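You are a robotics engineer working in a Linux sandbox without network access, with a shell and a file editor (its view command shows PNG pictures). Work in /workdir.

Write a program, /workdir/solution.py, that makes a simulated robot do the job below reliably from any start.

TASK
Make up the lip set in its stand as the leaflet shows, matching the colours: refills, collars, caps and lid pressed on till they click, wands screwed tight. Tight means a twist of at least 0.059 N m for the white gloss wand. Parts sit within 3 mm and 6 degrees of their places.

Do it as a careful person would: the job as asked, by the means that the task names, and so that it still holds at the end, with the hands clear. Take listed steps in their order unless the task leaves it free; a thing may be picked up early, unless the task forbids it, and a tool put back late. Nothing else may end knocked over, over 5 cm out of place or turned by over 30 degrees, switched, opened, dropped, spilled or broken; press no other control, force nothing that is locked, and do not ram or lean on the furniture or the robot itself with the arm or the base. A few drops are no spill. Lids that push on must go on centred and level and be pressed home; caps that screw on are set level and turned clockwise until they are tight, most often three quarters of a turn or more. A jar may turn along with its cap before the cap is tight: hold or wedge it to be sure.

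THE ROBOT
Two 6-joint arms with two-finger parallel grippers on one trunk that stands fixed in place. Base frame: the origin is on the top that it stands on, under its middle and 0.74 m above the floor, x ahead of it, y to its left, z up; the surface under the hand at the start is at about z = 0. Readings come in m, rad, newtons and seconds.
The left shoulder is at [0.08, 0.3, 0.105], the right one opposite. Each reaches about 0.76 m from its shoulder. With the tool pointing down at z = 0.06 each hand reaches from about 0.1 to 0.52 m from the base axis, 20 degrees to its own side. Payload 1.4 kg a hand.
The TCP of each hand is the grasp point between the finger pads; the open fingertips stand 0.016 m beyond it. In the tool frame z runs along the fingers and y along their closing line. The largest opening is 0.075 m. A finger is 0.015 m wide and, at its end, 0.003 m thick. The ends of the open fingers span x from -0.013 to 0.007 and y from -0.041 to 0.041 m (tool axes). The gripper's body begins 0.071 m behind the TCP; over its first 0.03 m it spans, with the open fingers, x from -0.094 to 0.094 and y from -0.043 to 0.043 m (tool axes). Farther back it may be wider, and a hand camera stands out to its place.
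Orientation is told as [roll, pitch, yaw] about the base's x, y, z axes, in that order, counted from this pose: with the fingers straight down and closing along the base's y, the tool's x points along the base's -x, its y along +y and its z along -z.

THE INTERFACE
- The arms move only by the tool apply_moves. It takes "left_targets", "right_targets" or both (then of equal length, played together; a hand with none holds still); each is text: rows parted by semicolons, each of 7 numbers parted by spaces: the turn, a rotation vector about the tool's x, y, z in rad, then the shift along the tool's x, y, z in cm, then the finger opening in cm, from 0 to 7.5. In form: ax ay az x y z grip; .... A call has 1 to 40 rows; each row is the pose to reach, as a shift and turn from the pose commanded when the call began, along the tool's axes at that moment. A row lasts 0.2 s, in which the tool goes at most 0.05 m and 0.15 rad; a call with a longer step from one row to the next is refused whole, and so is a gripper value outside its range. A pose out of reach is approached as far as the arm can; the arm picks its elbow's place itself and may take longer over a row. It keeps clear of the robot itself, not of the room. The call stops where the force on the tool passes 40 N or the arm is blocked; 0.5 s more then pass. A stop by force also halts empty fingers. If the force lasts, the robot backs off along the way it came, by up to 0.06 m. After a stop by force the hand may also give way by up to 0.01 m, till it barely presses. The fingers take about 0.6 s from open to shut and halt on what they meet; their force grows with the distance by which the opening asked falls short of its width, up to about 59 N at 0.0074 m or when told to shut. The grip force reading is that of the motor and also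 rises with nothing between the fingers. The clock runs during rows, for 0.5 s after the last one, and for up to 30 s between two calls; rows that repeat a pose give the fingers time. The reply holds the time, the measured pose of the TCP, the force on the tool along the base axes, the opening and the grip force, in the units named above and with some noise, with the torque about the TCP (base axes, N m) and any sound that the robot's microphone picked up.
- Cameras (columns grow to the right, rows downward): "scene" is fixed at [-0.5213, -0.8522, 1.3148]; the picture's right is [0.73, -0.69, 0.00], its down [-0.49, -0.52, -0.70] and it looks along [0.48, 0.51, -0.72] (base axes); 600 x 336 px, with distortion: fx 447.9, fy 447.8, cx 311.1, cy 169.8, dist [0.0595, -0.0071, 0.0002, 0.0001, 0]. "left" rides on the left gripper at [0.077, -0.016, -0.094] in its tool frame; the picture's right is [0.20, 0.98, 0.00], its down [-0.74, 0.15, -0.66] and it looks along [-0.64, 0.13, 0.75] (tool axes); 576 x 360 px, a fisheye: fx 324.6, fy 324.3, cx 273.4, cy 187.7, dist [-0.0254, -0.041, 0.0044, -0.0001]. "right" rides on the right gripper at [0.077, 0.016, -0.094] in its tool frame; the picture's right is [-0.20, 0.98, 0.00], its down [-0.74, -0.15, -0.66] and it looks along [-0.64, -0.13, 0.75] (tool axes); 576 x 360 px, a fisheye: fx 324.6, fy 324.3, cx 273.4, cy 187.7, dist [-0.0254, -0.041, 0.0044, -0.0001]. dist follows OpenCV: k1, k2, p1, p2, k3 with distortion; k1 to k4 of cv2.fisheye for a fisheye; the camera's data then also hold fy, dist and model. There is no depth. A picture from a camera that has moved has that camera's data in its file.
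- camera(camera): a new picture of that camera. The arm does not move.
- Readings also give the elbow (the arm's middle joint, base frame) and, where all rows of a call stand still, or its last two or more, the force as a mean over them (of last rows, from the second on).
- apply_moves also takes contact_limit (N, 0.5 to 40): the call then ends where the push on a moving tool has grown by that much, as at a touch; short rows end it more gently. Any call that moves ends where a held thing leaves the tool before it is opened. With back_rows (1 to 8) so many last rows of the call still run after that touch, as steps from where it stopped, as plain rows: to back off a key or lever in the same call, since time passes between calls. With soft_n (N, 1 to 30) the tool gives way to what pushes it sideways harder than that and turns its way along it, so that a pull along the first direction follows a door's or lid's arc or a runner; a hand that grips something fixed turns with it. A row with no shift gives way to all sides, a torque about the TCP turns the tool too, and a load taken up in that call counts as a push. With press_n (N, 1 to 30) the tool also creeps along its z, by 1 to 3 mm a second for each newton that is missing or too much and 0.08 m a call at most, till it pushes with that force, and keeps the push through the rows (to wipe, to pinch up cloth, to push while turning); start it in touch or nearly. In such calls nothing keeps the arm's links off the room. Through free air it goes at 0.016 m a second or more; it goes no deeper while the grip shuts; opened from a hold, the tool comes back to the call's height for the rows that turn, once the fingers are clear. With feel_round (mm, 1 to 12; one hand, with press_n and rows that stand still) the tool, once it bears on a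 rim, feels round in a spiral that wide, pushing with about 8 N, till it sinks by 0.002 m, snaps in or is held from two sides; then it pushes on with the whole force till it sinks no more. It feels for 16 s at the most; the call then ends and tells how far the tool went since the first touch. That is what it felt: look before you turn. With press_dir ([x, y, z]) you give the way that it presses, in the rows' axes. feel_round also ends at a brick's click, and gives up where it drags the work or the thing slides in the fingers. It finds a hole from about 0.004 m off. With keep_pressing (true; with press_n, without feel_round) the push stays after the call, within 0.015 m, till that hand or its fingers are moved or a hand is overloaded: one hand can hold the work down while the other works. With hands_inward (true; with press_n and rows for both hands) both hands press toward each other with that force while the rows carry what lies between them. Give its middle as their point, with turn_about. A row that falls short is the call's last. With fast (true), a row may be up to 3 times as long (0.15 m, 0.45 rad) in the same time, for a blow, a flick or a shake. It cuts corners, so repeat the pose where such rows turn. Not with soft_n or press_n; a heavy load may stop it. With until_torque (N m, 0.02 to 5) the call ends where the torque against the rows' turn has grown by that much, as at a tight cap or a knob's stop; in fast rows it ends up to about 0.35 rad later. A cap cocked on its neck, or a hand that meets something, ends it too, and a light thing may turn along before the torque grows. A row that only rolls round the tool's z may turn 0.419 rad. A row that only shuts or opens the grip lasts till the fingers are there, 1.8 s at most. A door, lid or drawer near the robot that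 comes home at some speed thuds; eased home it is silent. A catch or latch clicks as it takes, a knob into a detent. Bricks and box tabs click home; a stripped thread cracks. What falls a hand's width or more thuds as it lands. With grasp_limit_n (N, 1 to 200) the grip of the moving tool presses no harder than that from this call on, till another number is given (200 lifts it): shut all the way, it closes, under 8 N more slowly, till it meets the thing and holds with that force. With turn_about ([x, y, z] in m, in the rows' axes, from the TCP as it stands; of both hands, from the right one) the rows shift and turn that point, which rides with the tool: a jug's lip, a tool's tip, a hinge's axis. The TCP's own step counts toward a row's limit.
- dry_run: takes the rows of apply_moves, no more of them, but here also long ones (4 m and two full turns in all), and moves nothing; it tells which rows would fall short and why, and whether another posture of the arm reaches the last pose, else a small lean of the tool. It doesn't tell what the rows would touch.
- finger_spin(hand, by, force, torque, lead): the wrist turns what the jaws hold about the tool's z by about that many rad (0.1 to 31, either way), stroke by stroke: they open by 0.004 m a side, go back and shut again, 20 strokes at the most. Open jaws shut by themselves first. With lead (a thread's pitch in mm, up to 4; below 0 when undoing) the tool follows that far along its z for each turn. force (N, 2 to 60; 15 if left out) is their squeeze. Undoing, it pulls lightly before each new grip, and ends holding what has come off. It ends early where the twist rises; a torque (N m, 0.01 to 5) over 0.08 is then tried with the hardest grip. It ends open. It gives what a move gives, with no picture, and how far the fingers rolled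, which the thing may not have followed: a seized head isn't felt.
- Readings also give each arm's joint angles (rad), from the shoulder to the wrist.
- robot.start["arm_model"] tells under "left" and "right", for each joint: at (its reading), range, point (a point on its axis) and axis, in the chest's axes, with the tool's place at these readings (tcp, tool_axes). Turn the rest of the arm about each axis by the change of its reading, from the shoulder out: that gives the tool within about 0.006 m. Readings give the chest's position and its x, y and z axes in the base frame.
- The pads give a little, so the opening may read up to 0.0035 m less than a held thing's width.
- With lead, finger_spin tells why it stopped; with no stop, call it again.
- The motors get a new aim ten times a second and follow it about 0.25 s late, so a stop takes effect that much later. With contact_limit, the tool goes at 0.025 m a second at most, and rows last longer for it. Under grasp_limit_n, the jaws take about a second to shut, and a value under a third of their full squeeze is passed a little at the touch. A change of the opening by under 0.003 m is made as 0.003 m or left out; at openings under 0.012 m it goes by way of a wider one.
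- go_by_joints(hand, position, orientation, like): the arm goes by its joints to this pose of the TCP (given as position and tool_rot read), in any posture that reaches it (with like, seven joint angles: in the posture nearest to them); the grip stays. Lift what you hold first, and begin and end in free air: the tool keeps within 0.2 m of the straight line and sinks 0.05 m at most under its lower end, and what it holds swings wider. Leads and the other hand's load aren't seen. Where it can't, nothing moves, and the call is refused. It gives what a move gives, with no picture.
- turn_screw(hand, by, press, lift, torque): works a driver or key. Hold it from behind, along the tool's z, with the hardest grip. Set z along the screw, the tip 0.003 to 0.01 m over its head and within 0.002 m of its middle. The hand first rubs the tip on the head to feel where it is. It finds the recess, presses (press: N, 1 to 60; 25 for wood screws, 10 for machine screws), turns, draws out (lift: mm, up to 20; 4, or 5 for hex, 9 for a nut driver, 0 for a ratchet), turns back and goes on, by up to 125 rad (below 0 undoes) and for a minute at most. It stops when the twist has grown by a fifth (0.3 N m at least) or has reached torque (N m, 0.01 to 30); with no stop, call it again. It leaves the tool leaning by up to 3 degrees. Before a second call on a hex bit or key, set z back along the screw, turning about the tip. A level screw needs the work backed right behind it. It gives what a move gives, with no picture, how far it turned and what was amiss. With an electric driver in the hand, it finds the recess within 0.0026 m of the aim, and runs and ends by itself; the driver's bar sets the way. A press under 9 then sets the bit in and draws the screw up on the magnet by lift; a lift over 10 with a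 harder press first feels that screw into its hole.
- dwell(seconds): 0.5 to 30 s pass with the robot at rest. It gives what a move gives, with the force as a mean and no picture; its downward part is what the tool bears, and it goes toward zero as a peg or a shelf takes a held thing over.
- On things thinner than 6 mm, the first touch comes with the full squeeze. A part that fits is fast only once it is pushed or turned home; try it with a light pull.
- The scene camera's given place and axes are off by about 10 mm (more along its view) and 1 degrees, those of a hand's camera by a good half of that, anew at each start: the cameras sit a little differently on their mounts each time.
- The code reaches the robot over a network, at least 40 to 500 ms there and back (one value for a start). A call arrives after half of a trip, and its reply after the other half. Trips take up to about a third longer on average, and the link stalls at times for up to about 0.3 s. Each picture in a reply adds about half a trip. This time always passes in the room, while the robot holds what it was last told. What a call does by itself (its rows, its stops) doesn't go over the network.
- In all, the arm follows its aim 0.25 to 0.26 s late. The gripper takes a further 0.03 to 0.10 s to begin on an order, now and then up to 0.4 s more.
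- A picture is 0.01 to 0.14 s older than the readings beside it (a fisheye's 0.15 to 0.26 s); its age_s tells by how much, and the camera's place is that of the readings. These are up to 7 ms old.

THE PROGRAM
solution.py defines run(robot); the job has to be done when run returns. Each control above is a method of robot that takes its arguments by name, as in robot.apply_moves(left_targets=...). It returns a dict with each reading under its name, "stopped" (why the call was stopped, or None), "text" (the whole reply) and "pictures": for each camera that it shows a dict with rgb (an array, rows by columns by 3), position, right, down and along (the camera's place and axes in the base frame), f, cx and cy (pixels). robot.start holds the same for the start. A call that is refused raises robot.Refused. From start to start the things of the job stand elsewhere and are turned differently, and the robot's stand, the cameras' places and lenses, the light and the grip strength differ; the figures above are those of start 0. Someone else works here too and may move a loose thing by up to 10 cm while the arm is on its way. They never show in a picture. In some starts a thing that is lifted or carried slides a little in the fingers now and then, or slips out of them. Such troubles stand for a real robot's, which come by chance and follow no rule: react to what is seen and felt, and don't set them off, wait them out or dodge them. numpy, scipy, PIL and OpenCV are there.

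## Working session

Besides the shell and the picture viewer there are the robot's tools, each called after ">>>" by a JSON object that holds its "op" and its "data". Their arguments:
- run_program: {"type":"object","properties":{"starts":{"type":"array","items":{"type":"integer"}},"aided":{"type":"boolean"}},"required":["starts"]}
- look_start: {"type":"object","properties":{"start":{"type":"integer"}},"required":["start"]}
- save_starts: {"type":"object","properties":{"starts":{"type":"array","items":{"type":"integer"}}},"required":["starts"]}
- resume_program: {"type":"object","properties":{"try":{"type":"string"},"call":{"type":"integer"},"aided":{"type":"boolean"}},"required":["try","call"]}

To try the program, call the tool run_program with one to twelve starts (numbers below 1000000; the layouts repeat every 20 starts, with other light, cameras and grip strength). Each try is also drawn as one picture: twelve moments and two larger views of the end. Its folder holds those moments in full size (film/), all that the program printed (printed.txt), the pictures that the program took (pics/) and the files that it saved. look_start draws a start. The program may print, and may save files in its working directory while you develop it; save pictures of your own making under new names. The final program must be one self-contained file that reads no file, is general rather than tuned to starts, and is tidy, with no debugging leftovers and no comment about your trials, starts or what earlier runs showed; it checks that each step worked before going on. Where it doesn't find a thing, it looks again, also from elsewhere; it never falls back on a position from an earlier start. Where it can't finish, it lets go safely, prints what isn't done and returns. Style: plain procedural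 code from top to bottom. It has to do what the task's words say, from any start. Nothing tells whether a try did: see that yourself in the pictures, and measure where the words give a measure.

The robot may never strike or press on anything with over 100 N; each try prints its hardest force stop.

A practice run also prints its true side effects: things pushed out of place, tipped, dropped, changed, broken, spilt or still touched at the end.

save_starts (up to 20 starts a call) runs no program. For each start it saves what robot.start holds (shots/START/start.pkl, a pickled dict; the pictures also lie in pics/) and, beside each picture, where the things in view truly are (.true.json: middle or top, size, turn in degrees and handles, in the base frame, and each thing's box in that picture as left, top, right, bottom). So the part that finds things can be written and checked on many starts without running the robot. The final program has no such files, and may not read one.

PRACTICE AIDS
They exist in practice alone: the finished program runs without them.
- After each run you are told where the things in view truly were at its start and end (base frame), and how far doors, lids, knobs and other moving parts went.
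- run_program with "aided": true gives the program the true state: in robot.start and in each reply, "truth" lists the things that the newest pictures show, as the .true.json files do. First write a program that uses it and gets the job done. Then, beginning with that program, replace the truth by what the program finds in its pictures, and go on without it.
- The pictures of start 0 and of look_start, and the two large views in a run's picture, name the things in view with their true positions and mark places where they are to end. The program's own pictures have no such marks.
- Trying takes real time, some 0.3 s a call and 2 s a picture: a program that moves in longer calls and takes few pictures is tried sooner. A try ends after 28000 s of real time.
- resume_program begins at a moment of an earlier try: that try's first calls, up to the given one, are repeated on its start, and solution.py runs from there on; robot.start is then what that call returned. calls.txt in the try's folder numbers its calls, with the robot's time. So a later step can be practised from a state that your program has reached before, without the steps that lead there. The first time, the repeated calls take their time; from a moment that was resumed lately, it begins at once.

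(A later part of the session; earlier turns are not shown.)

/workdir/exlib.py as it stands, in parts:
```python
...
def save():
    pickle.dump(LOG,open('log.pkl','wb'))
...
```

>>> {"op": "run_program", "data": {"starts": [140,141,142,143,144,145,146,147,148,149]}}

```text
start 140: the program ran to its end; ended at 1608 s after 1016 calls; force stops 0; side effects: none; picture: runs/040_start140/film.png
truly, at the start (base frame, m): stone lip set stand middle [0.313, -0.052, 0.015], turned -30.0 degrees; red lipstick case middle [0.275, 0.141, 0.026], turned 92.0 degrees; pink lipstick case middle [0.271, 0.265, 0.026], turned 92.0 degrees; purple lipstick case middle [0.273, 0.203, 0.026], turned 92.0 degrees; orange gloss tube middle [0.334, -0.303, 0.044], turned 95.0 degrees; brown gloss tube middle [0.339, -0.365, 0.044], turned 95.0 degrees; teal gloss tube middle [0.328, -0.241, 0.044], turned 95.0 degrees; green balm pot middle [0.294, 0.322, 0.02], turned 92.0 degrees; red lipstick refill middle [0.343, 0.205, 0.029], turned 92.0 degrees; gold lipstick cap middle [0.411, 0.269, 0.032], turned 92.0 degrees; pink lipstick refill middle [0.345, 0.143, 0.029], turned 92.0 degrees; gold lipstick cap middle [0.413, 0.207, 0.032], turned 92.0 degrees; purple lipstick refill middle [0.341, 0.267, 0.029], turned 92.0 degrees; gold lipstick cap middle [0.415, 0.145, 0.032], turned 92.0 degrees; gold gloss collar middle [0.259, -0.247, 0.01], turned 95.0 degrees; white gloss wand middle [0.4, -0.235, 0.05], turned 95.0 degrees
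truly, at the end (base frame, m): stone lip set stand middle [0.313, -0.052, 0.015], turned -30.0 degrees; pink lipstick case middle [0.273, -0.062, 0.035], turned 60.0 degrees; purple lipstick case middle [0.318, -0.088, 0.035], turned 60.0 degrees; orange gloss tube middle [0.256, 0.013, 0.045], turned 147.0 degrees; brown gloss tube middle [0.301, -0.013, 0.045], turned 147.0 degrees; teal gloss tube middle [0.346, -0.039, 0.045], turned 147.0 degrees; green balm pot middle [0.382, -0.093, 0.035], turned -120.0 degrees; gold lipstick cap middle [0.228, -0.036, 0.071], turned 33.0 degrees; gold lipstick cap middle [0.273, -0.062, 0.071], turned 44.0 degrees; gold lipstick cap middle [0.318, -0.088, 0.071], turned 43.0 degrees; white gloss wand middle [0.256, 0.013, 0.069], turned 140.0 degrees; gold gloss collar middle [0.301, -0.013, 0.069], turned 145.0 degrees; white gloss wand middle [0.301, -0.013, 0.069], turned 143.0 degrees; gold gloss collar middle [0.346, -0.039, 0.069], turned 155.0 degrees; white gloss wand middle [0.346, -0.039, 0.069], turned 145.0 degrees; gold balm lid middle [0.382, -0.093, 0.049], turned 45.0 degrees
The lip set is made up.

start 141: the program ran to its end; ended at 1709 s after 1071 calls; force stops 0; side effects: none; picture: runs/040_start141/film.png
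truly, at the start (base frame, m): stone lip set stand middle [0.387, -0.11, 0.015], turned 86.0 degrees; red lipstick case middle [0.308, 0.082, 0.026], turned 90.0 degrees; pink lipstick case middle [0.308, 0.206, 0.026], turned 90.0 degrees; purple lipstick case middle [0.308, 0.144, 0.026], turned 90.0 degrees; orange gloss tube middle [0.385, -0.359, 0.044], turned 88.0 degrees; brown gloss tube middle [0.383, -0.421, 0.044], turned 88.0 degrees; teal gloss tube middle [0.386, -0.297, 0.044], turned 88.0 degrees; green balm pot middle [0.333, 0.263, 0.02], turned 90.0 degrees; red lipstick refill middle [0.378, 0.144, 0.029], turned 90.0 degrees; gold lipstick cap middle [0.448, 0.206, 0.032], turned 90.0 degrees; pink lipstick refill middle [0.378, 0.082, 0.029], turned 90.0 degrees; gold lipstick cap middle [0.448, 0.144, 0.032], turned 90.0 degrees; purple lipstick refill middle [0.378, 0.206, 0.029], turned 90.0 degrees; gold lipstick cap middle [0.448, 0.082, 0.032], turned 90.0 degrees; gold gloss collar middle [0.316, -0.295, 0.01], turned 88.0 degrees; white gloss wand middle [0.458, -0.299, 0.05], turned 88.0 degrees
truly, at the end (base frame, m): stone lip set stand middle [0.387, -0.11, 0.015], turned 86.0 degrees; red lipstick case middle [0.41, -0.193, 0.035], turned 86.0 degrees; pink lipstick case middle [0.413, -0.141, 0.035], turned -3.0 degrees; purple lipstick case middle [0.417, -0.089, 0.035], turned 87.0 degrees; orange gloss tube middle [0.354, -0.19, 0.045], turned 84.0 degrees; brown gloss tube middle [0.357, -0.138, 0.045], turned 84.0 degrees; teal gloss tube middle [0.36, -0.086, 0.045], turned 83.0 degrees; green balm pot middle [0.392, -0.031, 0.035], turned -4.0 degrees; gold lipstick cap middle [0.41, -0.193, 0.071], turned -17.0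 degrees; gold lipstick cap middle [0.413, -0.141, 0.071], turned -2.0 degrees; gold lipstick cap middle [0.417, -0.089, 0.071], turned 76.0 degrees; gold gloss collar middle [0.354, -0.19, 0.069], turned 136.0 degrees; white gloss wand middle [0.354, -0.19, 0.069], turned 106.0 degrees; gold gloss collar middle [0.357, -0.138, 0.069], turned 126.0 degrees; white gloss wand middle [0.357, -0.138, 0.069], turned 124.0 degrees; gold gloss collar middle [0.36, -0.086, 0.069], turned 142.0 degrees
collar at the orange pocket: the gold collar is not where it was
The lip set is made up.

start 142: the program ran to its end; ended at 2102 s after 1042 calls; force stops 0; side effects: none; picture: runs/040_start142/film.png
truly, at the start (base frame, m): stone lip set stand middle [0.358, -0.017, 0.015], turned -9.0 degrees; red lipstick case middle [0.316, 0.196, 0.026], turned 92.0 degrees; pink lipstick case middle [0.312, 0.32, 0.026], turned 92.0 degrees; purple lipstick case middle [0.314, 0.258, 0.026], turned 92.0 degrees; orange gloss tube middle [0.394, -0.246, 0.044], turned 87.0 degrees; brown gloss tube middle [0.391, -0.307, 0.044], turned 87.0 degrees; teal gloss tube middle [0.397, -0.184, 0.044], turned 87.0 degrees; green balm pot middle [0.335, 0.377, 0.02], turned 92.0 degrees; red lipstick refill middle [0.384, 0.26, 0.029], turned 92.0 degrees; gold lipstick cap middle [0.452, 0.324, 0.032], turned 92.0 degrees; pink lipstick refill middle [0.386, 0.198, 0.029], turned 92.0 degrees; gold lipstick cap middle [0.454, 0.262, 0.032], turned 92.0 degrees; purple lipstick refill middle [0.382, 0.322, 0.029], turned 92.0 degrees; gold lipstick cap middle [0.456, 0.2, 0.032], turned 92.0 degrees; gold gloss collar middle [0.327, -0.18, 0.01], turned 87.0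 degrees; white gloss wand middle [0.469, -0.187, 0.05], turned 87.0 degrees
truly, at the end (base frame, m): stone lip set stand middle [0.358, -0.017, 0.015], turned -9.0 degrees; red lipstick case middle [0.273, -0.032, 0.035], turned -9.0 degrees; pink lipstick case middle [0.325, -0.041, 0.035], turned -9.0 degrees; purple lipstick case middle [0.376, -0.049, 0.035], turned 81.0 degrees; orange gloss tube middle [0.282, 0.024, 0.045], turned 168.0 degrees; brown gloss tube middle [0.333, 0.015, 0.045], turned 168.0 degrees; teal gloss tube middle [0.384, 0.007, 0.045], turned 168.0 degrees; green balm pot middle [0.438, -0.031, 0.035], turned -99.0 degrees; gold lipstick cap middle [0.273, -0.032, 0.071], turned 31.0 degrees; gold lipstick cap middle [0.325, -0.041, 0.071], turned 45.0 degrees; gold lipstick cap middle [0.376, -0.049, 0.071], turned 58.0 degrees; white gloss wand middle [0.282, 0.024, 0.069], turned 125.0 degrees; gold gloss collar middle [0.333, 0.015, 0.069], turned 121.0 degrees; white gloss wand middle [0.333, 0.015, 0.069], turned 125.0 degrees; gold gloss collar middle [0.384, 0.007, 0.069], turned 128.0 degrees; white gloss wand middle [0.384, 0.007, 0.069], turned 129.0 degrees
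The lip set is made up.

start 143: the program ran to its end; ended at 1612 s after 973 calls; force stops 0; side effects: none; picture: runs/040_start143/film.png
truly, at the start (base frame, m): stone lip set stand middle [0.309, 0.024, 0.015], turned -10.0 degrees; red lipstick case middle [0.264, 0.196, 0.026], turned 93.0 degrees; pink lipstick case middle [0.258, 0.32, 0.026], turned 93.0 degrees; purple lipstick case middle [0.261, 0.258, 0.026], turned 93.0 degrees; orange gloss tube middle [0.338, -0.267, 0.044], turned 83.0 degrees; brown gloss tube middle [0.33, -0.329, 0.044], turned 83.0 degrees; teal gloss tube middle [0.346, -0.206, 0.044], turned 83.0 degrees; green balm pot middle [0.281, 0.378, 0.02], turned 93.0 degrees; red lipstick refill middle [0.331, 0.261, 0.029], turned 93.0 degrees; gold lipstick cap middle [0.398, 0.326, 0.032], turned 93.0 degrees; pink lipstick refill middle [0.334, 0.199, 0.029], turned 93.0 degrees; gold lipstick cap middle [0.401, 0.264, 0.032], turned 93.0 degrees; purple lipstick refill middle [0.328, 0.323, 0.029], turned 93.0 degrees; gold lipstick cap middle [0.404, 0.202, 0.032], turned 93.0 degrees; gold gloss collar middle [0.277, -0.197, 0.01], turned 83.0 degrees; white gloss wand middle [0.417, -0.215, 0.05], turned 83.0 degrees
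truly, at the end (base frame, m): stone lip set stand middle [0.308, 0.024, 0.015], turned -10.0 degrees; pink lipstick case middle [0.274, 0.002, 0.035], turned -10.0 degrees; purple lipstick case middle [0.325, -0.008, 0.035], turned -10.0 degrees; orange gloss tube middle [0.233, 0.066, 0.045], turned 168.0 degrees; brown gloss tube middle [0.284, 0.057, 0.045], turned 168.0 degrees; teal gloss tube middle [0.335, 0.047, 0.045], turned 168.0 degrees; green balm pot middle [0.387, 0.009, 0.035], turned 80.0 degrees; gold lipstick cap middle [0.223, 0.012, 0.071], turned 26.0 degrees; gold lipstick cap middle [0.274, 0.002, 0.071], turned 46.0 degrees; gold lipstick cap middle [0.325, -0.008, 0.071], turned 60.0 degrees; white gloss wand middle [0.233, 0.066, 0.069], turned 133.0 degrees; gold gloss collar middle [0.284, 0.057, 0.069], turned 130.0 degrees; white gloss wand middle [0.284, 0.057, 0.069], turned 135.0 degrees; gold gloss collar middle [0.335, 0.047, 0.069], turned 137.0 degrees; white gloss wand middle [0.335, 0.047, 0.069], turned 139.0 degrees; gold balm lid middle [0.387, 0.009, 0.049], turned 57.0 degrees
pot at the green pocket: the left arm did not get there: stopped in row 5 (left hand): the held thing left the tool; the commanded pose is now the measured one
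The lip set is made up.

start 144: the program ran to its end; ended at 2299 s after 1128 calls; force stops 0; side effects: none; picture: runs/040_start144/film.png
truly, at the start (base frame, m): stone lip set stand middle [0.329, -0.142, 0.015], turned -94.0 degrees; red lipstick case middle [0.31, 0.05, 0.026], turned 86.0 degrees; pink lipstick case middle [0.318, 0.173, 0.026], turned 86.0 degrees; purple lipstick case middle [0.314, 0.112, 0.026], turned 86.0 degrees; orange gloss tube middle [0.38, -0.404, 0.044], turned 91.0 degrees; brown gloss tube middle [0.381, -0.466, 0.044], turned 91.0 degrees; teal gloss tube middle [0.379, -0.342, 0.044], turned 91.0 degrees; green balm pot middle [0.346, 0.229, 0.02], turned 86.0 degrees; red lipstick refill middle [0.384, 0.107, 0.029], turned 86.0 degrees; gold lipstick cap middle [0.458, 0.165, 0.032], turned 86.0 degrees; pink lipstick refill middle [0.38, 0.045, 0.029], turned 86.0 degrees; gold lipstick cap middle [0.454, 0.103, 0.032], turned 86.0 degrees; purple lipstick refill middle [0.388, 0.169, 0.029], turned 86.0 degrees; gold lipstick cap middle [0.45, 0.041, 0.032], turned 86.0 degrees; gold gloss collar middle [0.309, -0.343, 0.01], turned 91.0 degrees; white gloss wand middle [0.451, -0.341, 0.05], turned 91.0 degrees
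truly, at the end (base frame, m): stone lip set stand middle [0.329, -0.142, 0.015], turned -94.0 degrees; red lipstick case middle [0.308, -0.059, 0.035], turned 86.0 degrees; pink lipstick case middle [0.304, -0.111, 0.035], turned -4.0 degrees; purple lipstick case middle [0.3, -0.162, 0.035], turned 86.0 degrees; orange gloss tube middle [0.363, -0.063, 0.045], turned 84.0 degrees; brown gloss tube middle [0.359, -0.114, 0.045], turned 84.0 degrees; teal gloss tube middle [0.355, -0.166, 0.045], turned 83.0 degrees; green balm pot middle [0.324, -0.222, 0.035], turned -4.0 degrees; gold lipstick cap middle [0.308, -0.059, 0.071], turned 49.0 degrees; gold lipstick cap middle [0.304, -0.111, 0.071], turned 53.0 degrees; gold lipstick cap middle [0.3, -0.162, 0.071], turned 95.0 degrees; white gloss wand middle [0.363, -0.063, 0.069], turned 134.0 degrees; gold gloss collar middle [0.355, -0.166, 0.069], turned 147.0 degrees; white gloss wand middle [0.355, -0.166, 0.069], turned 137.0 degrees; gold balm lid middle [0.324, -0.222, 0.049], turned -1.0 degrees; lilac t-shirt middle [0.388, 0.441, 0.04], its own corners (two of the hem, then the upper outer ends) [[0.393, 0.522, 0.007], [0.411, 0.446, 0.006], [0.29, 0.425, 0.006], [0.461, 0.502, 0.008]], the middle of its top edge [0.335, 0.349, 0.007], 17% lying open
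refill at the purple pocket: the purple refill did not click
The lip set is made up.

start 145: the program ran to its end; ended at 2263 s after 1106 calls; force stops 0; side effects: none; picture: runs/040_start145/film.png
truly, at the start (base frame, m): stone lip set stand middle [0.35, -0.134, 0.015], turned 163.0 degrees; red lipstick case middle [0.322, 0.029, 0.026], turned 90.0 degrees; pink lipstick case middle [0.323, 0.153, 0.026], turned 90.0 degrees; purple lipstick case middle [0.322, 0.091, 0.026], turned 90.0 degrees; orange gloss tube middle [0.385, -0.399, 0.044], turned 95.0 degrees; brown gloss tube middle [0.39, -0.461, 0.044], turned 95.0 degrees; teal gloss tube middle [0.38, -0.337, 0.044], turned 95.0 degrees; green balm pot middle [0.348, 0.21, 0.02], turned 90.0 degrees; red lipstick refill middle [0.392, 0.09, 0.029], turned 90.0 degrees; gold lipstick cap middle [0.463, 0.152, 0.032], turned 90.0 degrees; pink lipstick refill middle [0.392, 0.028, 0.029], turned 90.0 degrees; gold lipstick cap middle [0.462, 0.09, 0.032], turned 90.0 degrees; purple lipstick refill middle [0.393, 0.152, 0.029], turned 90.0 degrees; gold lipstick cap middle [0.462, 0.028, 0.032], turned 90.0 degrees; gold gloss collar middle [0.31, -0.343, 0.01], turned 95.0 degrees; white gloss wand middle [0.452, -0.331, 0.05], turned 95.0 degrees
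truly, at the end (base frame, m): stone lip set stand middle [0.35, -0.134, 0.015], turned 163.0 degrees; red lipstick case middle [0.437, -0.131, 0.035], turned 73.0 degrees; pink lipstick case middle [0.387, -0.116, 0.035], turned -17.0 degrees; purple lipstick case middle [0.338, -0.101, 0.035], turned 73.0 degrees; orange gloss tube middle [0.421, -0.184, 0.045], turned 71.0 degrees; brown gloss tube middle [0.371, -0.169, 0.045], turned 71.0 degrees; teal gloss tube middle [0.321, -0.155, 0.045], turned 160.0 degrees; green balm pot middle [0.274, -0.112, 0.035], turned 73.0 degrees; gold lipstick cap middle [0.437, -0.131, 0.071], turned -14.0 degrees; gold lipstick cap middle [0.387, -0.116, 0.071], turned 66.0 degrees; gold lipstick cap middle [0.338, -0.101, 0.071], turned 86.0 degrees; gold gloss collar middle [0.421, -0.184, 0.069], turned 117.0 degrees; white gloss wand middle [0.421, -0.184, 0.069], turned 114.0 degrees; gold gloss collar middle [0.371, -0.169, 0.069], turned 137.0 degrees; white gloss wand middle [0.371, -0.169, 0.069], turned 127.0 degrees; gold gloss collar middle [0.321, -0.155, 0.069], turned 152.0 degrees
wand at the orange pocket: the white wand is stuck on its way
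The lip set is made up.

start 146: the program ran to its end; ended at 1858 s after 1133 calls; force stops 0; side effects: none; picture: runs/040_start146/film.png
truly, at the start (base frame, m): stone lip set stand middle [0.374, -0.141, 0.015], turned -3.0 degrees; red lipstick case middle [0.326, 0.086, 0.026], turned 92.0 degrees; pink lipstick case middle [0.322, 0.21, 0.026], turned 92.0 degrees; purple lipstick case middle [0.324, 0.148, 0.026], turned 92.0 degrees; orange gloss tube middle [0.384, -0.365, 0.044], turned 87.0 degrees; brown gloss tube middle [0.381, -0.427, 0.044], turned 87.0 degrees; teal gloss tube middle [0.387, -0.303, 0.044], turned 87.0 degrees; green balm pot middle [0.345, 0.268, 0.02], turned 92.0 degrees; red lipstick refill middle [0.394, 0.151, 0.029], turned 92.0 degrees; gold lipstick cap middle [0.462, 0.215, 0.032], turned 92.0 degrees; pink lipstick refill middle [0.396, 0.089, 0.029], turned 92.0 degrees; gold lipstick cap middle [0.464, 0.153, 0.032], turned 92.0 degrees; purple lipstick refill middle [0.392, 0.213, 0.029], turned 92.0 degrees; gold lipstick cap middle [0.466, 0.091, 0.032], turned 92.0 degrees; gold gloss collar middle [0.317, -0.299, 0.01], turned 87.0 degrees; white gloss wand middle [0.459, -0.307, 0.05], turned 87.0 degrees
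truly, at the end (base frame, m): stone lip set stand middle [0.374, -0.141, 0.015], turned -3.0 degrees; red lipstick case middle [0.291, -0.164, 0.035], turned -3.0 degrees; pink lipstick case middle [0.343, -0.166, 0.035], turned -93.0 degrees; purple lipstick case middle [0.395, -0.169, 0.035], turned -3.0 degrees; orange gloss tube middle [0.294, -0.108, 0.045], turned 85.0 degrees; brown gloss tube middle [0.346, -0.111, 0.045], turned 85.0 degrees; teal gloss tube middle [0.398, -0.114, 0.045], turned 85.0 degrees; green balm pot middle [0.454, -0.145, 0.035], turned -93.0 degrees; gold lipstick cap middle [0.291, -0.164, 0.071], turned 40.0 degrees; gold lipstick cap middle [0.343, -0.166, 0.071], turned 0.0 degrees; gold lipstick cap middle [0.395, -0.169, 0.071], turned 96.0 degrees; white gloss wand middle [0.294, -0.108, 0.069], turned 125.0 degrees; white gloss wand middle [0.346, -0.111, 0.069], turned 130.0 degrees; white gloss wand middle [0.398, -0.114, 0.069], turned 131.0 degrees; gold balm lid middle [0.454, -0.145, 0.049], turned -19.0 degrees; lilac t-shirt middle [0.388, 0.491, 0.04], its own corners (two of the hem, then the upper outer ends) [[0.393, 0.572, 0.007], [0.411, 0.496, 0.006], [0.29, 0.475, 0.006], [0.461, 0.552, 0.008]], the middle of its top edge [0.335, 0.399, 0.007], 17% lying open
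collar at the brown pocket: the gold collar is not where it was
The lip set is made up.

start 147: the program ran to its end; ended at 1983 s after 1005 calls; force stops 0; side effects: none; picture: runs/040_start147/film.png
truly, at the start (base frame, m): stone lip set stand middle [0.371, -0.156, 0.015], turned 158.0 degrees; red lipstick case middle [0.326, 0.022, 0.026], turned 94.0 degrees; pink lipstick case middle [0.316, 0.145, 0.026], turned 94.0 degrees; purple lipstick case middle [0.321, 0.083, 0.026], turned 94.0 degrees; orange gloss tube middle [0.39, -0.425, 0.044], turned 83.0 degrees; brown gloss tube middle [0.383, -0.487, 0.044], turned 83.0 degrees; teal gloss tube middle [0.397, -0.364, 0.044], turned 83.0 degrees; green balm pot middle [0.337, 0.204, 0.02], turned 94.0 degrees; red lipstick refill middle [0.391, 0.089, 0.029], turned 94.0 degrees; gold lipstick cap middle [0.456, 0.156, 0.032], turned 94.0 degrees; pink lipstick refill middle [0.396, 0.027, 0.029], turned 94.0 degrees; gold lipstick cap middle [0.461, 0.094, 0.032], turned 94.0 degrees; purple lipstick refill middle [0.386, 0.151, 0.029], turned 94.0 degrees; gold lipstick cap middle [0.466, 0.032, 0.032], turned 94.0 degrees; gold gloss collar middle [0.328, -0.356, 0.01], turned 83.0 degrees; white gloss wand middle [0.469, -0.372, 0.05], turned 83.0 degrees
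truly, at the end (base frame, m): stone lip set stand middle [0.371, -0.156, 0.015], turned 158.0 degrees; red lipstick case middle [0.458, -0.16, 0.035], turned 68.0 degrees; pink lipstick case middle [0.41, -0.141, 0.035], turned -22.0 degrees; purple lipstick case middle [0.362, -0.121, 0.035], turned -22.0 degrees; orange gloss tube middle [0.437, -0.213, 0.045], turned 65.0 degrees; brown gloss tube middle [0.388, -0.193, 0.045], turned 66.0 degrees; teal gloss tube middle [0.34, -0.173, 0.045], turned 156.0 degrees; green balm pot middle [0.297, -0.126, 0.035], turned 68.0 degrees; gold lipstick cap middle [0.458, -0.16, 0.071], turned -1.0 degrees; gold lipstick cap middle [0.41, -0.141, 0.071], turned 55.0 degrees; gold lipstick cap middle [0.362, -0.121, 0.071], turned 86.0 degrees; gold gloss collar middle [0.437, -0.213, 0.069], turned 106.0 degrees; white gloss wand middle [0.437, -0.213, 0.069], turned 104.0 degrees; gold gloss collar middle [0.388, -0.193, 0.069], turned 125.0 degrees; white gloss wand middle [0.388, -0.193, 0.069], turned 118.0 degrees; gold gloss collar middle [0.34, -0.173, 0.069], turned 141.0 degrees
The lip set is made up.

start 148: the program ran to its end; ended at 1822 s after 1005 calls; force stops 0; side effects: none; picture: runs/040_start148/film.png
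truly, at the start (base frame, m): stone lip set stand middle [0.29, -0.14, 0.015], turned 178.0 degrees; red lipstick case middle [0.221, 0.076, 0.026], turned 88.0 degrees; pink lipstick case middle [0.225, 0.2, 0.026], turned 88.0 degrees; purple lipstick case middle [0.223, 0.138, 0.026], turned 88.0 degrees; orange gloss tube middle [0.297, -0.37, 0.044], turned 90.0 degrees; brown gloss tube middle [0.297, -0.432, 0.044], turned 90.0 degrees; teal gloss tube middle [0.297, -0.308, 0.044], turned 90.0 degrees; green balm pot middle [0.252, 0.256, 0.02], turned 88.0 degrees; red lipstick refill middle [0.293, 0.136, 0.029], turned 88.0 degrees; gold lipstick cap middle [0.365, 0.195, 0.032], turned 88.0 degrees; pink lipstick refill middle [0.291, 0.074, 0.029], turned 88.0 degrees; gold lipstick cap middle [0.363, 0.133, 0.032], turned 88.0 degrees; purple lipstick refill middle [0.295, 0.198, 0.029], turned 88.0 degrees; gold lipstick cap middle [0.361, 0.071, 0.032], turned 88.0 degrees; gold gloss collar middle [0.227, -0.308, 0.01], turned 90.0 degrees; white gloss wand middle [0.369, -0.309, 0.05], turned 90.0 degrees
truly, at the end (base frame, m): stone lip set stand middle [0.29, -0.14, 0.015], turned 178.0 degrees; red lipstick case middle [0.374, -0.114, 0.035], turned -2.0 degrees; pink lipstick case middle [0.322, -0.112, 0.035], turned -2.0 degrees; purple lipstick case middle [0.27, -0.111, 0.035], turned -2.0 degrees; orange gloss tube middle [0.372, -0.17, 0.045], turned 86.0 degrees; brown gloss tube middle [0.32, -0.168, 0.045], turned 85.0 degrees; teal gloss tube middle [0.268, -0.167, 0.045], turned 86.0 degrees; green balm pot middle [0.211, -0.138, 0.035], turned 88.0 degrees; gold lipstick cap middle [0.374, -0.114, 0.071], turned 54.0 degrees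; gold lipstick cap middle [0.322, -0.112, 0.071], turned 68.0 degrees; gold lipstick cap middle [0.27, -0.111, 0.071], turned 79.0 degrees; gold gloss collar middle [0.372, -0.17, 0.069], turned 153.0 degrees; white gloss wand middle [0.372, -0.17, 0.069], turned 112.0 degrees; gold gloss collar middle [0.32, -0.168, 0.069], turned 156.0 degrees; white gloss wand middle [0.32, -0.168, 0.069], turned 126.0 degrees; gold gloss collar middle [0.268, -0.167, 0.069], turned 155.0 degrees
The lip set is made up.

start 149: the program ran to its end; ended at 1776 s after 1026 calls; force stops 0; side effects: none; picture: runs/040_start149/film.png
truly, at the start (base frame, m): stone lip set stand middle [0.355, -0.102, 0.015], turned 7.0 degrees; red lipstick case middle [0.313, 0.082, 0.026], turned 88.0 degrees; pink lipstick case middle [0.316, 0.206, 0.026], turned 88.0 degrees; purple lipstick case middle [0.315, 0.144, 0.026], turned 88.0 degrees; orange gloss tube middle [0.393, -0.339, 0.044], turned 92.0 degrees; brown gloss tube middle [0.396, -0.401, 0.044], turned 92.0 degrees; teal gloss tube middle [0.391, -0.277, 0.044], turned 92.0 degrees; green balm pot middle [0.343, 0.262, 0.02], turned 88.0 degrees; red lipstick refill middle [0.385, 0.142, 0.029], turned 88.0 degrees; gold lipstick cap middle [0.456, 0.202, 0.032], turned 88.0 degrees; pink lipstick refill middle [0.383, 0.08, 0.029], turned 88.0 degrees; gold lipstick cap middle [0.455, 0.14, 0.032], turned 88.0 degrees; purple lipstick refill middle [0.386, 0.204, 0.029], turned 88.0 degrees; gold lipstick cap middle [0.453, 0.078, 0.032], turned 88.0 degrees; gold gloss collar middle [0.321, -0.28, 0.01], turned 92.0 degrees; white gloss wand middle [0.463, -0.274, 0.05], turned 92.0 degrees
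truly, at the end (base frame, m): stone lip set stand middle [0.355, -0.102, 0.015], turned 7.0 degrees; red lipstick case middle [0.278, -0.141, 0.035], turned 7.0 degrees; pink lipstick case middle [0.33, -0.134, 0.035], turned 7.0 degrees; purple lipstick case middle [0.381, -0.127, 0.035], turned 7.0 degrees; orange gloss tube middle [0.271, -0.085, 0.045], turned 95.0 degrees; brown gloss tube middle [0.322, -0.078, 0.045], turned 95.0 degrees; teal gloss tube middle [0.374, -0.071, 0.045], turned 95.0 degrees; green balm pot middle [0.435, -0.092, 0.035], turned -83.0 degrees; gold lipstick cap middle [0.278, -0.141, 0.071], turned 38.0 degrees; gold lipstick cap middle [0.33, -0.134, 0.071], turned 52.0 degrees; gold lipstick cap middle [0.381, -0.127, 0.071], turned 93.0 degrees; gold gloss collar middle [0.271, -0.085, 0.069], turned 129.0 degrees; white gloss wand middle [0.271, -0.085, 0.069], turned 131.0 degrees; gold gloss collar middle [0.322, -0.078, 0.069], turned 138.0 degrees; white gloss wand middle [0.322, -0.078, 0.069], turned 134.0 degrees; gold gloss collar middle [0.374, -0.071, 0.069], turned 146.0 degrees
The lip set is made up.
```

```bash
cd /workdir; cat ends.py; ls runs/040_start143; ls runs/040_start143/film; grep -n -i "left the tool\|thud" runs/040_start143/calls.txt | head; tail -5 runs/040_start143/calls.txt | cut -c1-200
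```

```text
import sys, glob, os
from PIL import Image, ImageDraw
runs = sys.argv[1:]
W,H=576,360
sheet=Image.new('RGB',(W*3,H*((len(runs)+2)//3)))
for i,r in enumerate(runs):
    p=sorted(glob.glob(f'{r}/pics/*.png'), key=lambda s:int(os.path.basename(s).split('_')[0]))
    p=[q for q in p if 'scene' not in q]
    im=Image.open(p[-1]).convert('RGB')
    d=ImageDraw.Draw(im); d.text((5,5),r+' '+os.path.basename(p[-1]),fill=(255,255,0))
    sheet.paste(im,((i%3)*W,(i//3)*H))
sheet.save('v/ends.png')
calls.txt
film
film.png
pics
printed.txt
solution.py
00_0s.png
01_56s.png
02_102s.png
03_160s.png
04_250s.png
05_387s.png
06_535s.png
07_738s.png
08_915s.png
09_1134s.png
10_1324s.png
11_1612s.png
969 1601.9 s apply_moves
970 1603.7 s apply_moves
971 1603.8 s camera
972 1607.0 s apply_moves
973 1612.5 s apply_moves
```

View /workdir/runs/040_start143/film.png

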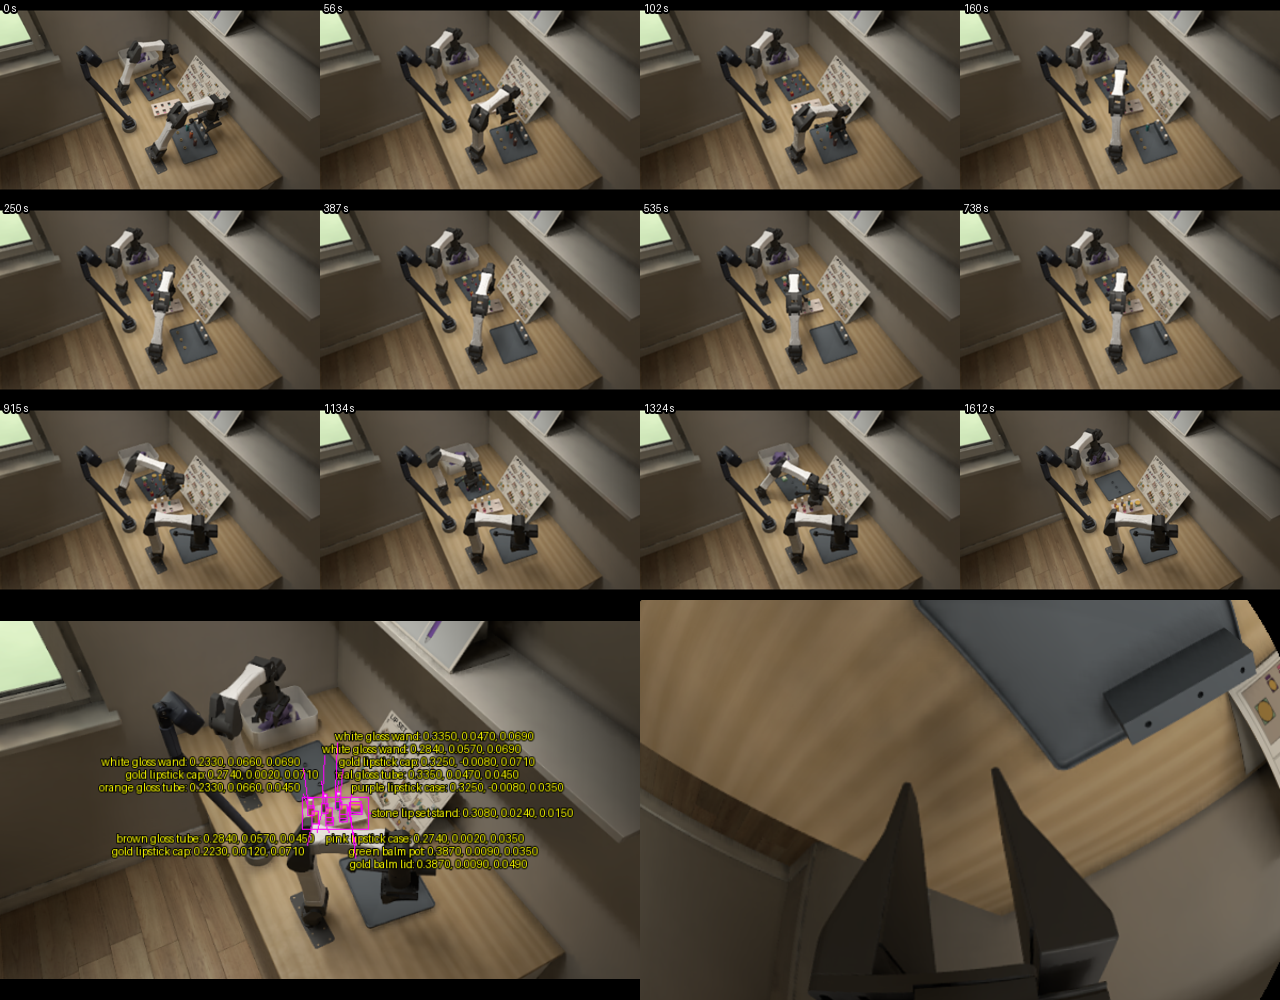

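```bash
cd /workdir; ls runs/040_start143/pics | tail -60 | tr '\n' ' '; ls runs/040_start143/pics | wc -l; tail -130 runs/040_start143/calls.txt | awk '{printf "%s:%s:%s ", $1,$2,substr($4,1,3)}'
```

```text
890_left.json 890_left.png 892_left.json 892_left.png 894_left.json 894_left.png 900_left.json 900_left.png 902_left.json 902_left.png 904_left.json 904_left.png 913_left.json 913_left.png 916_left.json 916_left.png 918_left.json 918_left.png 920_left.json 920_left.png 925_left.json 925_left.png 927_left.json 927_left.png 930_left.json 930_left.png 936_left.json 936_left.png 946_left.json 946_left.png 950_left.json 950_left.png 952_left.json 952_left.png 954_left.json 954_left.png 962_left.json 962_left.png 964_left.json 964_left.png 966_left.json 966_left.png 968_left.json 968_left.png 970_left.json 970_left.png 972_left.json 972_left.png 974_left.json 974_left.png 980_left.json 980_left.png 982_left.json 982_left.png 987_left.json 987_left.png 992_left.json 992_left.png 996_left.json 996_left.png 450
844:1408.0:app 845:1410.3:app 846:1411.3:app 847:1412.5:app 848:1413.3:app 849:1414.5:app 850:1416.5:app 851:1416.6:cam 852:1418.8:app 853:1422.0:app 854:1422.2:cam 855:1424.7:app 856:1424.8:cam 857:1426.7:app 858:1426.8:cam 859:1428.3:app 860:1430.0:app 861:1431.6:app 862:1435.4:app 863:1435.5:cam 864:1437.5:app 865:1437.6:cam 866:1439.2:app 867:1441.6:app 868:1441.7:cam 869:1443.8:app 870:1445.6:app 871:1447.4:app 872:1451.5:app 873:1453.7:app 874:1453.8:cam 875:1455.1:app 876:1456.2:app 877:1457.2:app 878:1458.2:app 879:1459.2:app 880:1460.8:app 881:1461.6:app 882:1462.9:app 883:1464.9:app 884:1465.0:cam 885:1467.2:app 886:1471.8:app 887:1471.9:cam 888:1474.4:app 889:1474.5:cam 890:1476.3:app 891:1476.4:cam 892:1477.9:app 893:1479.6:app 894:1481.2:app 895:1483.9:app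 896:1485.2:app 897:1486.1:go_ 898:1489.5:app 899:1489.6:cam 900:1492.4:app 901:1492.5:cam 902:1496.6:app 903:1496.7:cam 904:1499.6:app 905:1499.7:cam 906:1503.9:app 907:1504.0:cam 908:1506.6:app 909:1506.7:cam 910:1508.5:app 911:1508.5:cam 912:1510.1:app 913:1511.5:app 914:1513.3:app 915:1515.0:app 916:1521.1:app 917:1521.2:cam 918:1523.8:app 919:1523.9:cam 920:1525.5:app 921:1526.9:app 922:1528.3:app 923:1530.0:app 924:1530.1:cam 925:1532.1:app 926:1533.9:app 927:1540.0:app 928:1542.3:app 929:1542.4:cam 930:1543.6:app 931:1544.6:app 932:1545.8:app 933:1545.9:cam 934:1547.0:app 935:1548.2:app 936:1550.2:app 937:1550.3:cam 938:1553.7:app 939:1558.6:app 940:1558.7:cam 941:1561.4:app 942:1561.5:cam 943:1563.2:app 944:1563.3:cam 945:1564.9:app 946:1566.3:app 947:1567.9:app 948:1569.5:app 949:1574.8:app 950:1574.9:cam 951:1577.3:app 952:1577.4:cam 953:1579.0:app 954:1580.4:app 955:1582.1:app 956:1582.2:cam 957:1584.2:app 958:1586.0:app 959:1587.8:app 960:1591.8:app 961:1594.1:app 962:1594.2:cam 963:1595.4:app 964:1596.4:app 965:1597.4:app 966:1598.4:app 967:1599.8:app 968:1600.7:app 969:1601.9:app 970:1603.7:app 971:1603.8:cam 972:1607.0:app 973:1612.5:app 
```

```bash
cd /workdir; python - <<'E'
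from PIL import Image, ImageDraw
import glob,os
r='runs/040_start143'
ps=sorted(glob.glob(r+'/pics/*.png'),key=lambda s:int(os.path.basename(s).split('_')[0]))
cams=[l.split() for l in open(r+'/calls.txt') if 'camera' in l]
ps=[p for p in ps if int(os.path.basename(p).split('_')[0])>0]
print(len(ps),len(cams))
m=dict(zip([int(c[0]) for c in cams],ps))
sel=[k for k in m if 886<k<912][:9]
sheet=Image.new('RGB',(576*3,360*3))
for i,k in enumerate(sel):
    im=Image.open(m[k]).convert('RGB').rotate(180); ImageDraw.Draw(im).text((5,5),'%d %s'%(k,m[k]),fill=(255,255,0)); sheet.paste(im,((i%3)*576,(i//3)*360))
sheet.save('v/a.png')
E
```

```text
222 222
```

View /workdir/v/a.png

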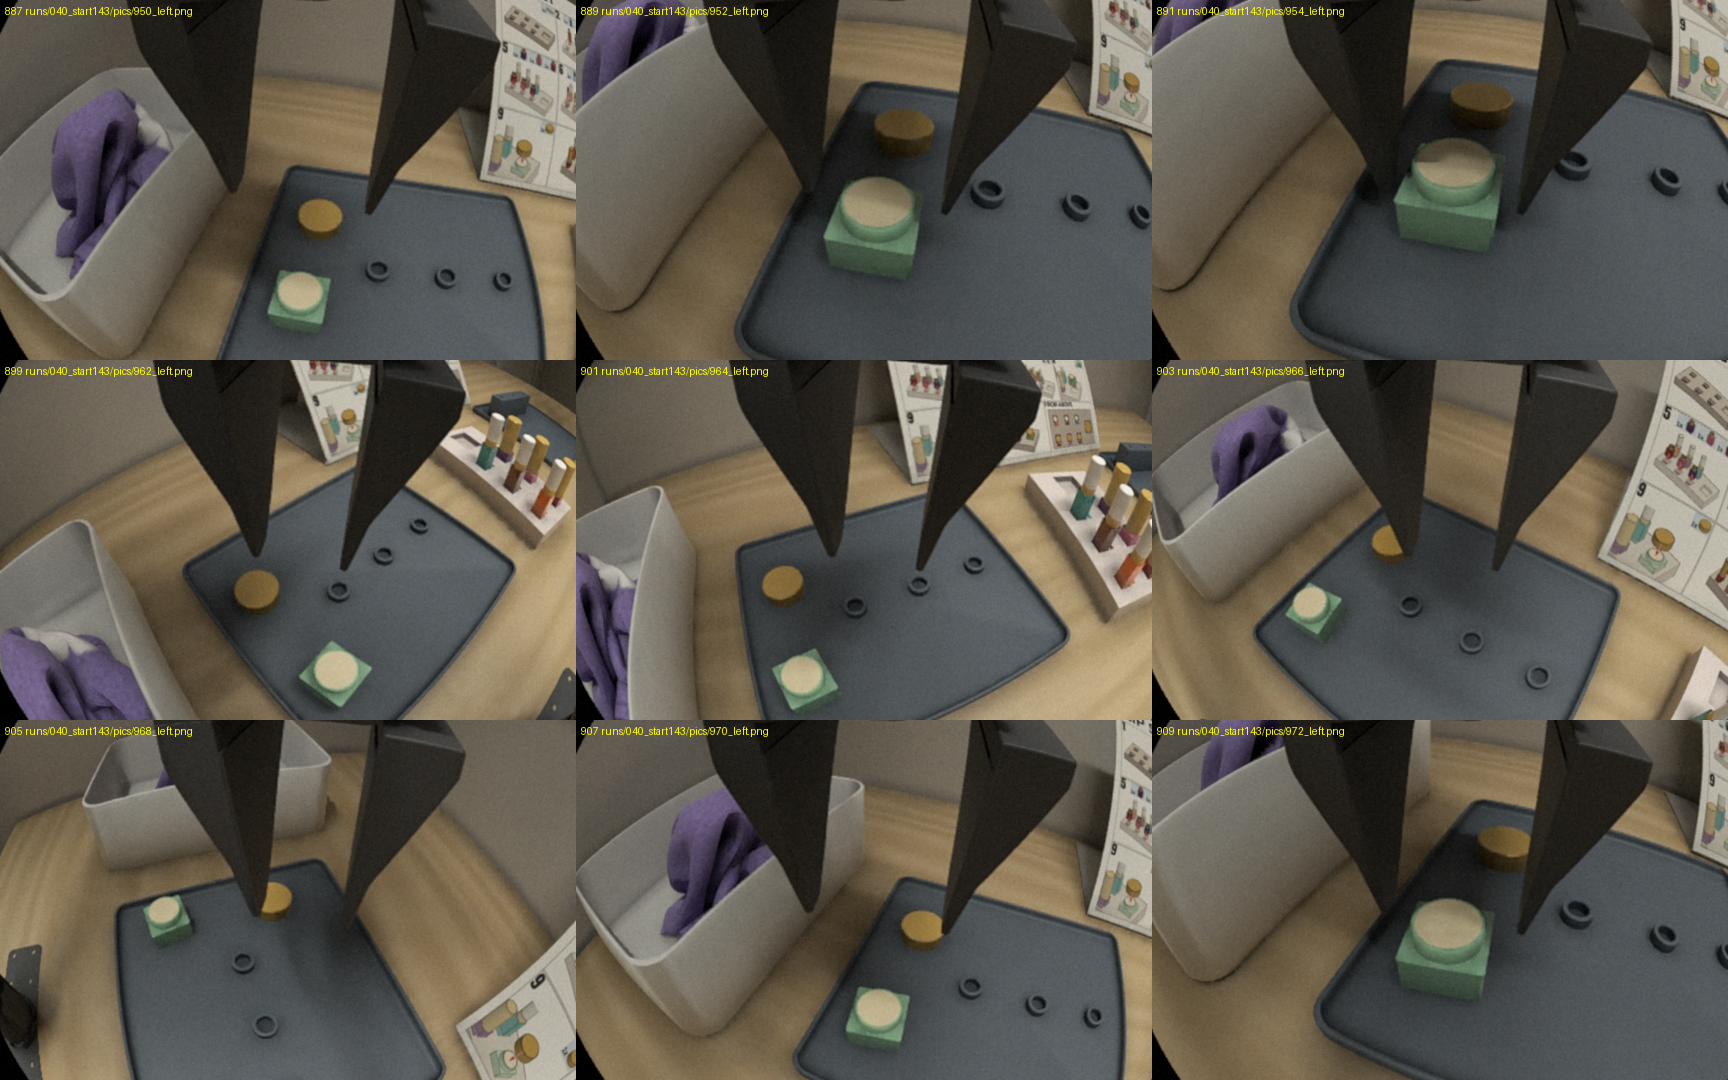

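```bash
cd /workdir; cat > ends2.py <<'E'
import sys, glob, os, numpy as np
from PIL import Image, ImageDraw
runs = sys.argv[2:]; mode=sys.argv[1]
W,H=432,270
cols=4
sheet=Image.new('RGB',(W*cols,H*((len(runs)+cols-1)//cols)))
for i,r in enumerate(runs):
    p=sorted(glob.glob(f'{r}/pics/*.png'), key=lambda s:int(os.path.basename(s).split('_')[0]))
    p=[q for q in p if 'scene' not in q]
    q=p[-1]
    im=Image.open(q).convert('RGB').rotate(180).resize((W,H),Image.LANCZOS)
    ImageDraw.Draw(im).text((5,5),r[5:]+' '+os.path.basename(q),fill=(255,255,0))
    sheet.paste(im,((i%cols)*W,(i//cols)*H))
sheet.save('v/ends.png')
E
python ends2.py end runs/040_start14?
```

```text
(no output)
```

View /workdir/v/ends.png

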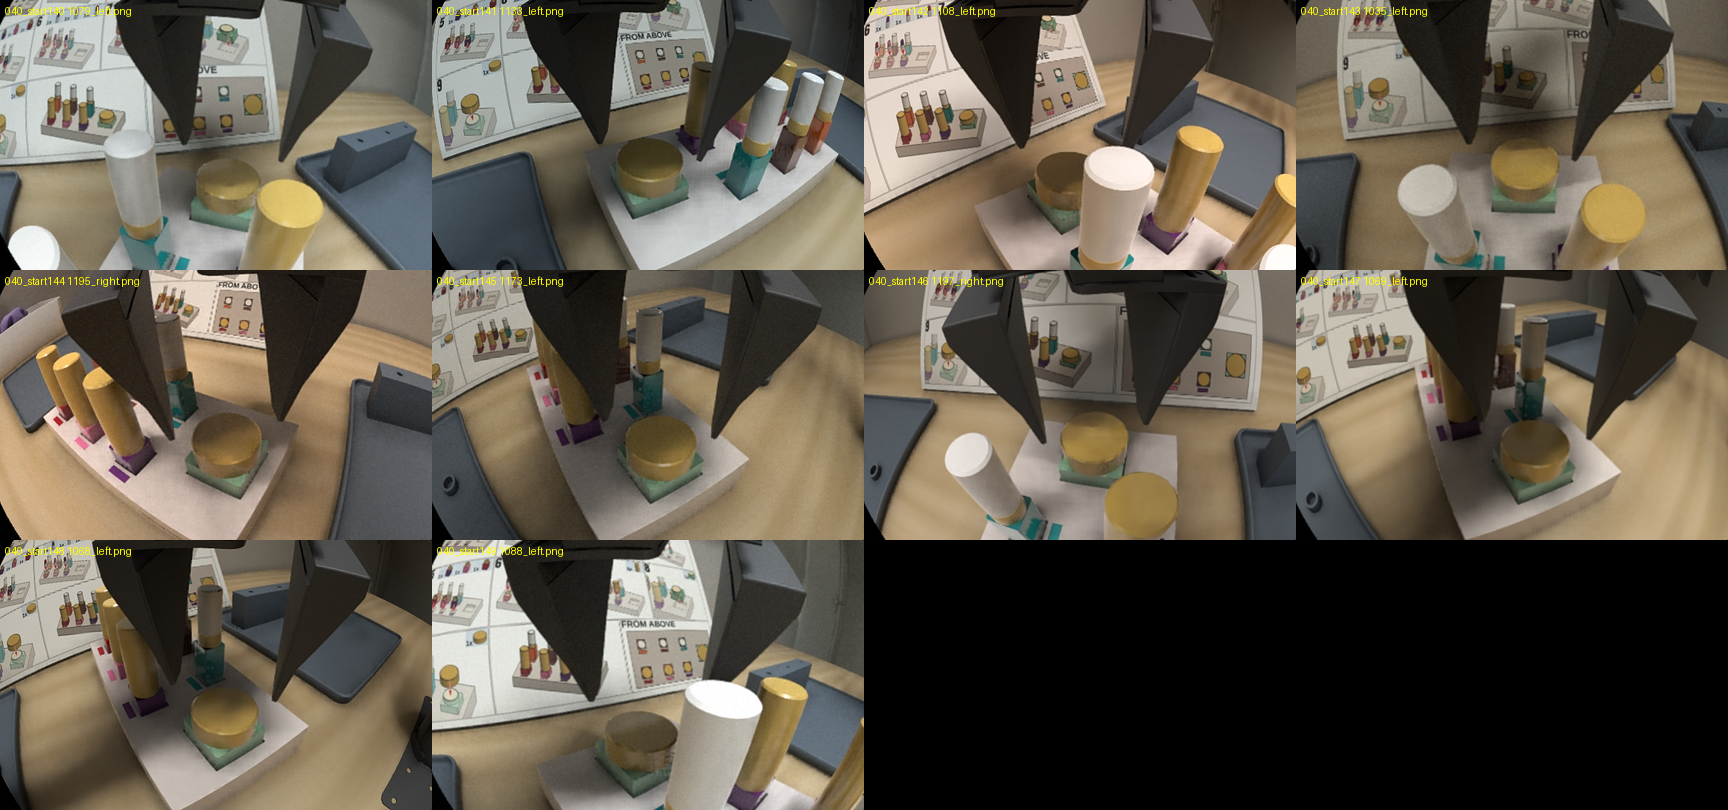

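```bash
cd /workdir; cat > ends3.py <<'E'
import sys, glob, os, numpy as np, cv2
from PIL import Image, ImageDraw
# per run: among the pictures shortly before the caps, the one that shows most of the stand's top
runs = sys.argv[1:]
W,H=576,360; cols=3
sheet=Image.new('RGB',(W*cols,H*((len(runs)+cols-1)//cols)))
for i,r in enumerate(runs):
    r,_,k=r.partition(':')
    p=sorted(glob.glob(f'{r}/pics/*.png'), key=lambda s:int(os.path.basename(s).split('_')[0]))
    p=[q for q in p if 'scene' not in q]
    q=p[-int(k or 38)]
    im=Image.open(q).convert('RGB').rotate(180)
    a=np.asarray(im).astype(float); a=255*(a/np.percentile(a,99.5)).clip(0,1)**.8; im=Image.fromarray(a.astype(np.uint8))
    ImageDraw.Draw(im).text((5,5),r[5:]+' '+os.path.basename(q),fill=(255,255,0))
    sheet.paste(im,((i%cols)*W,(i//cols)*H))
sheet.save('v/ends.png')
E
python ends3.py runs/040_start14?
```

```text
(no output)
```

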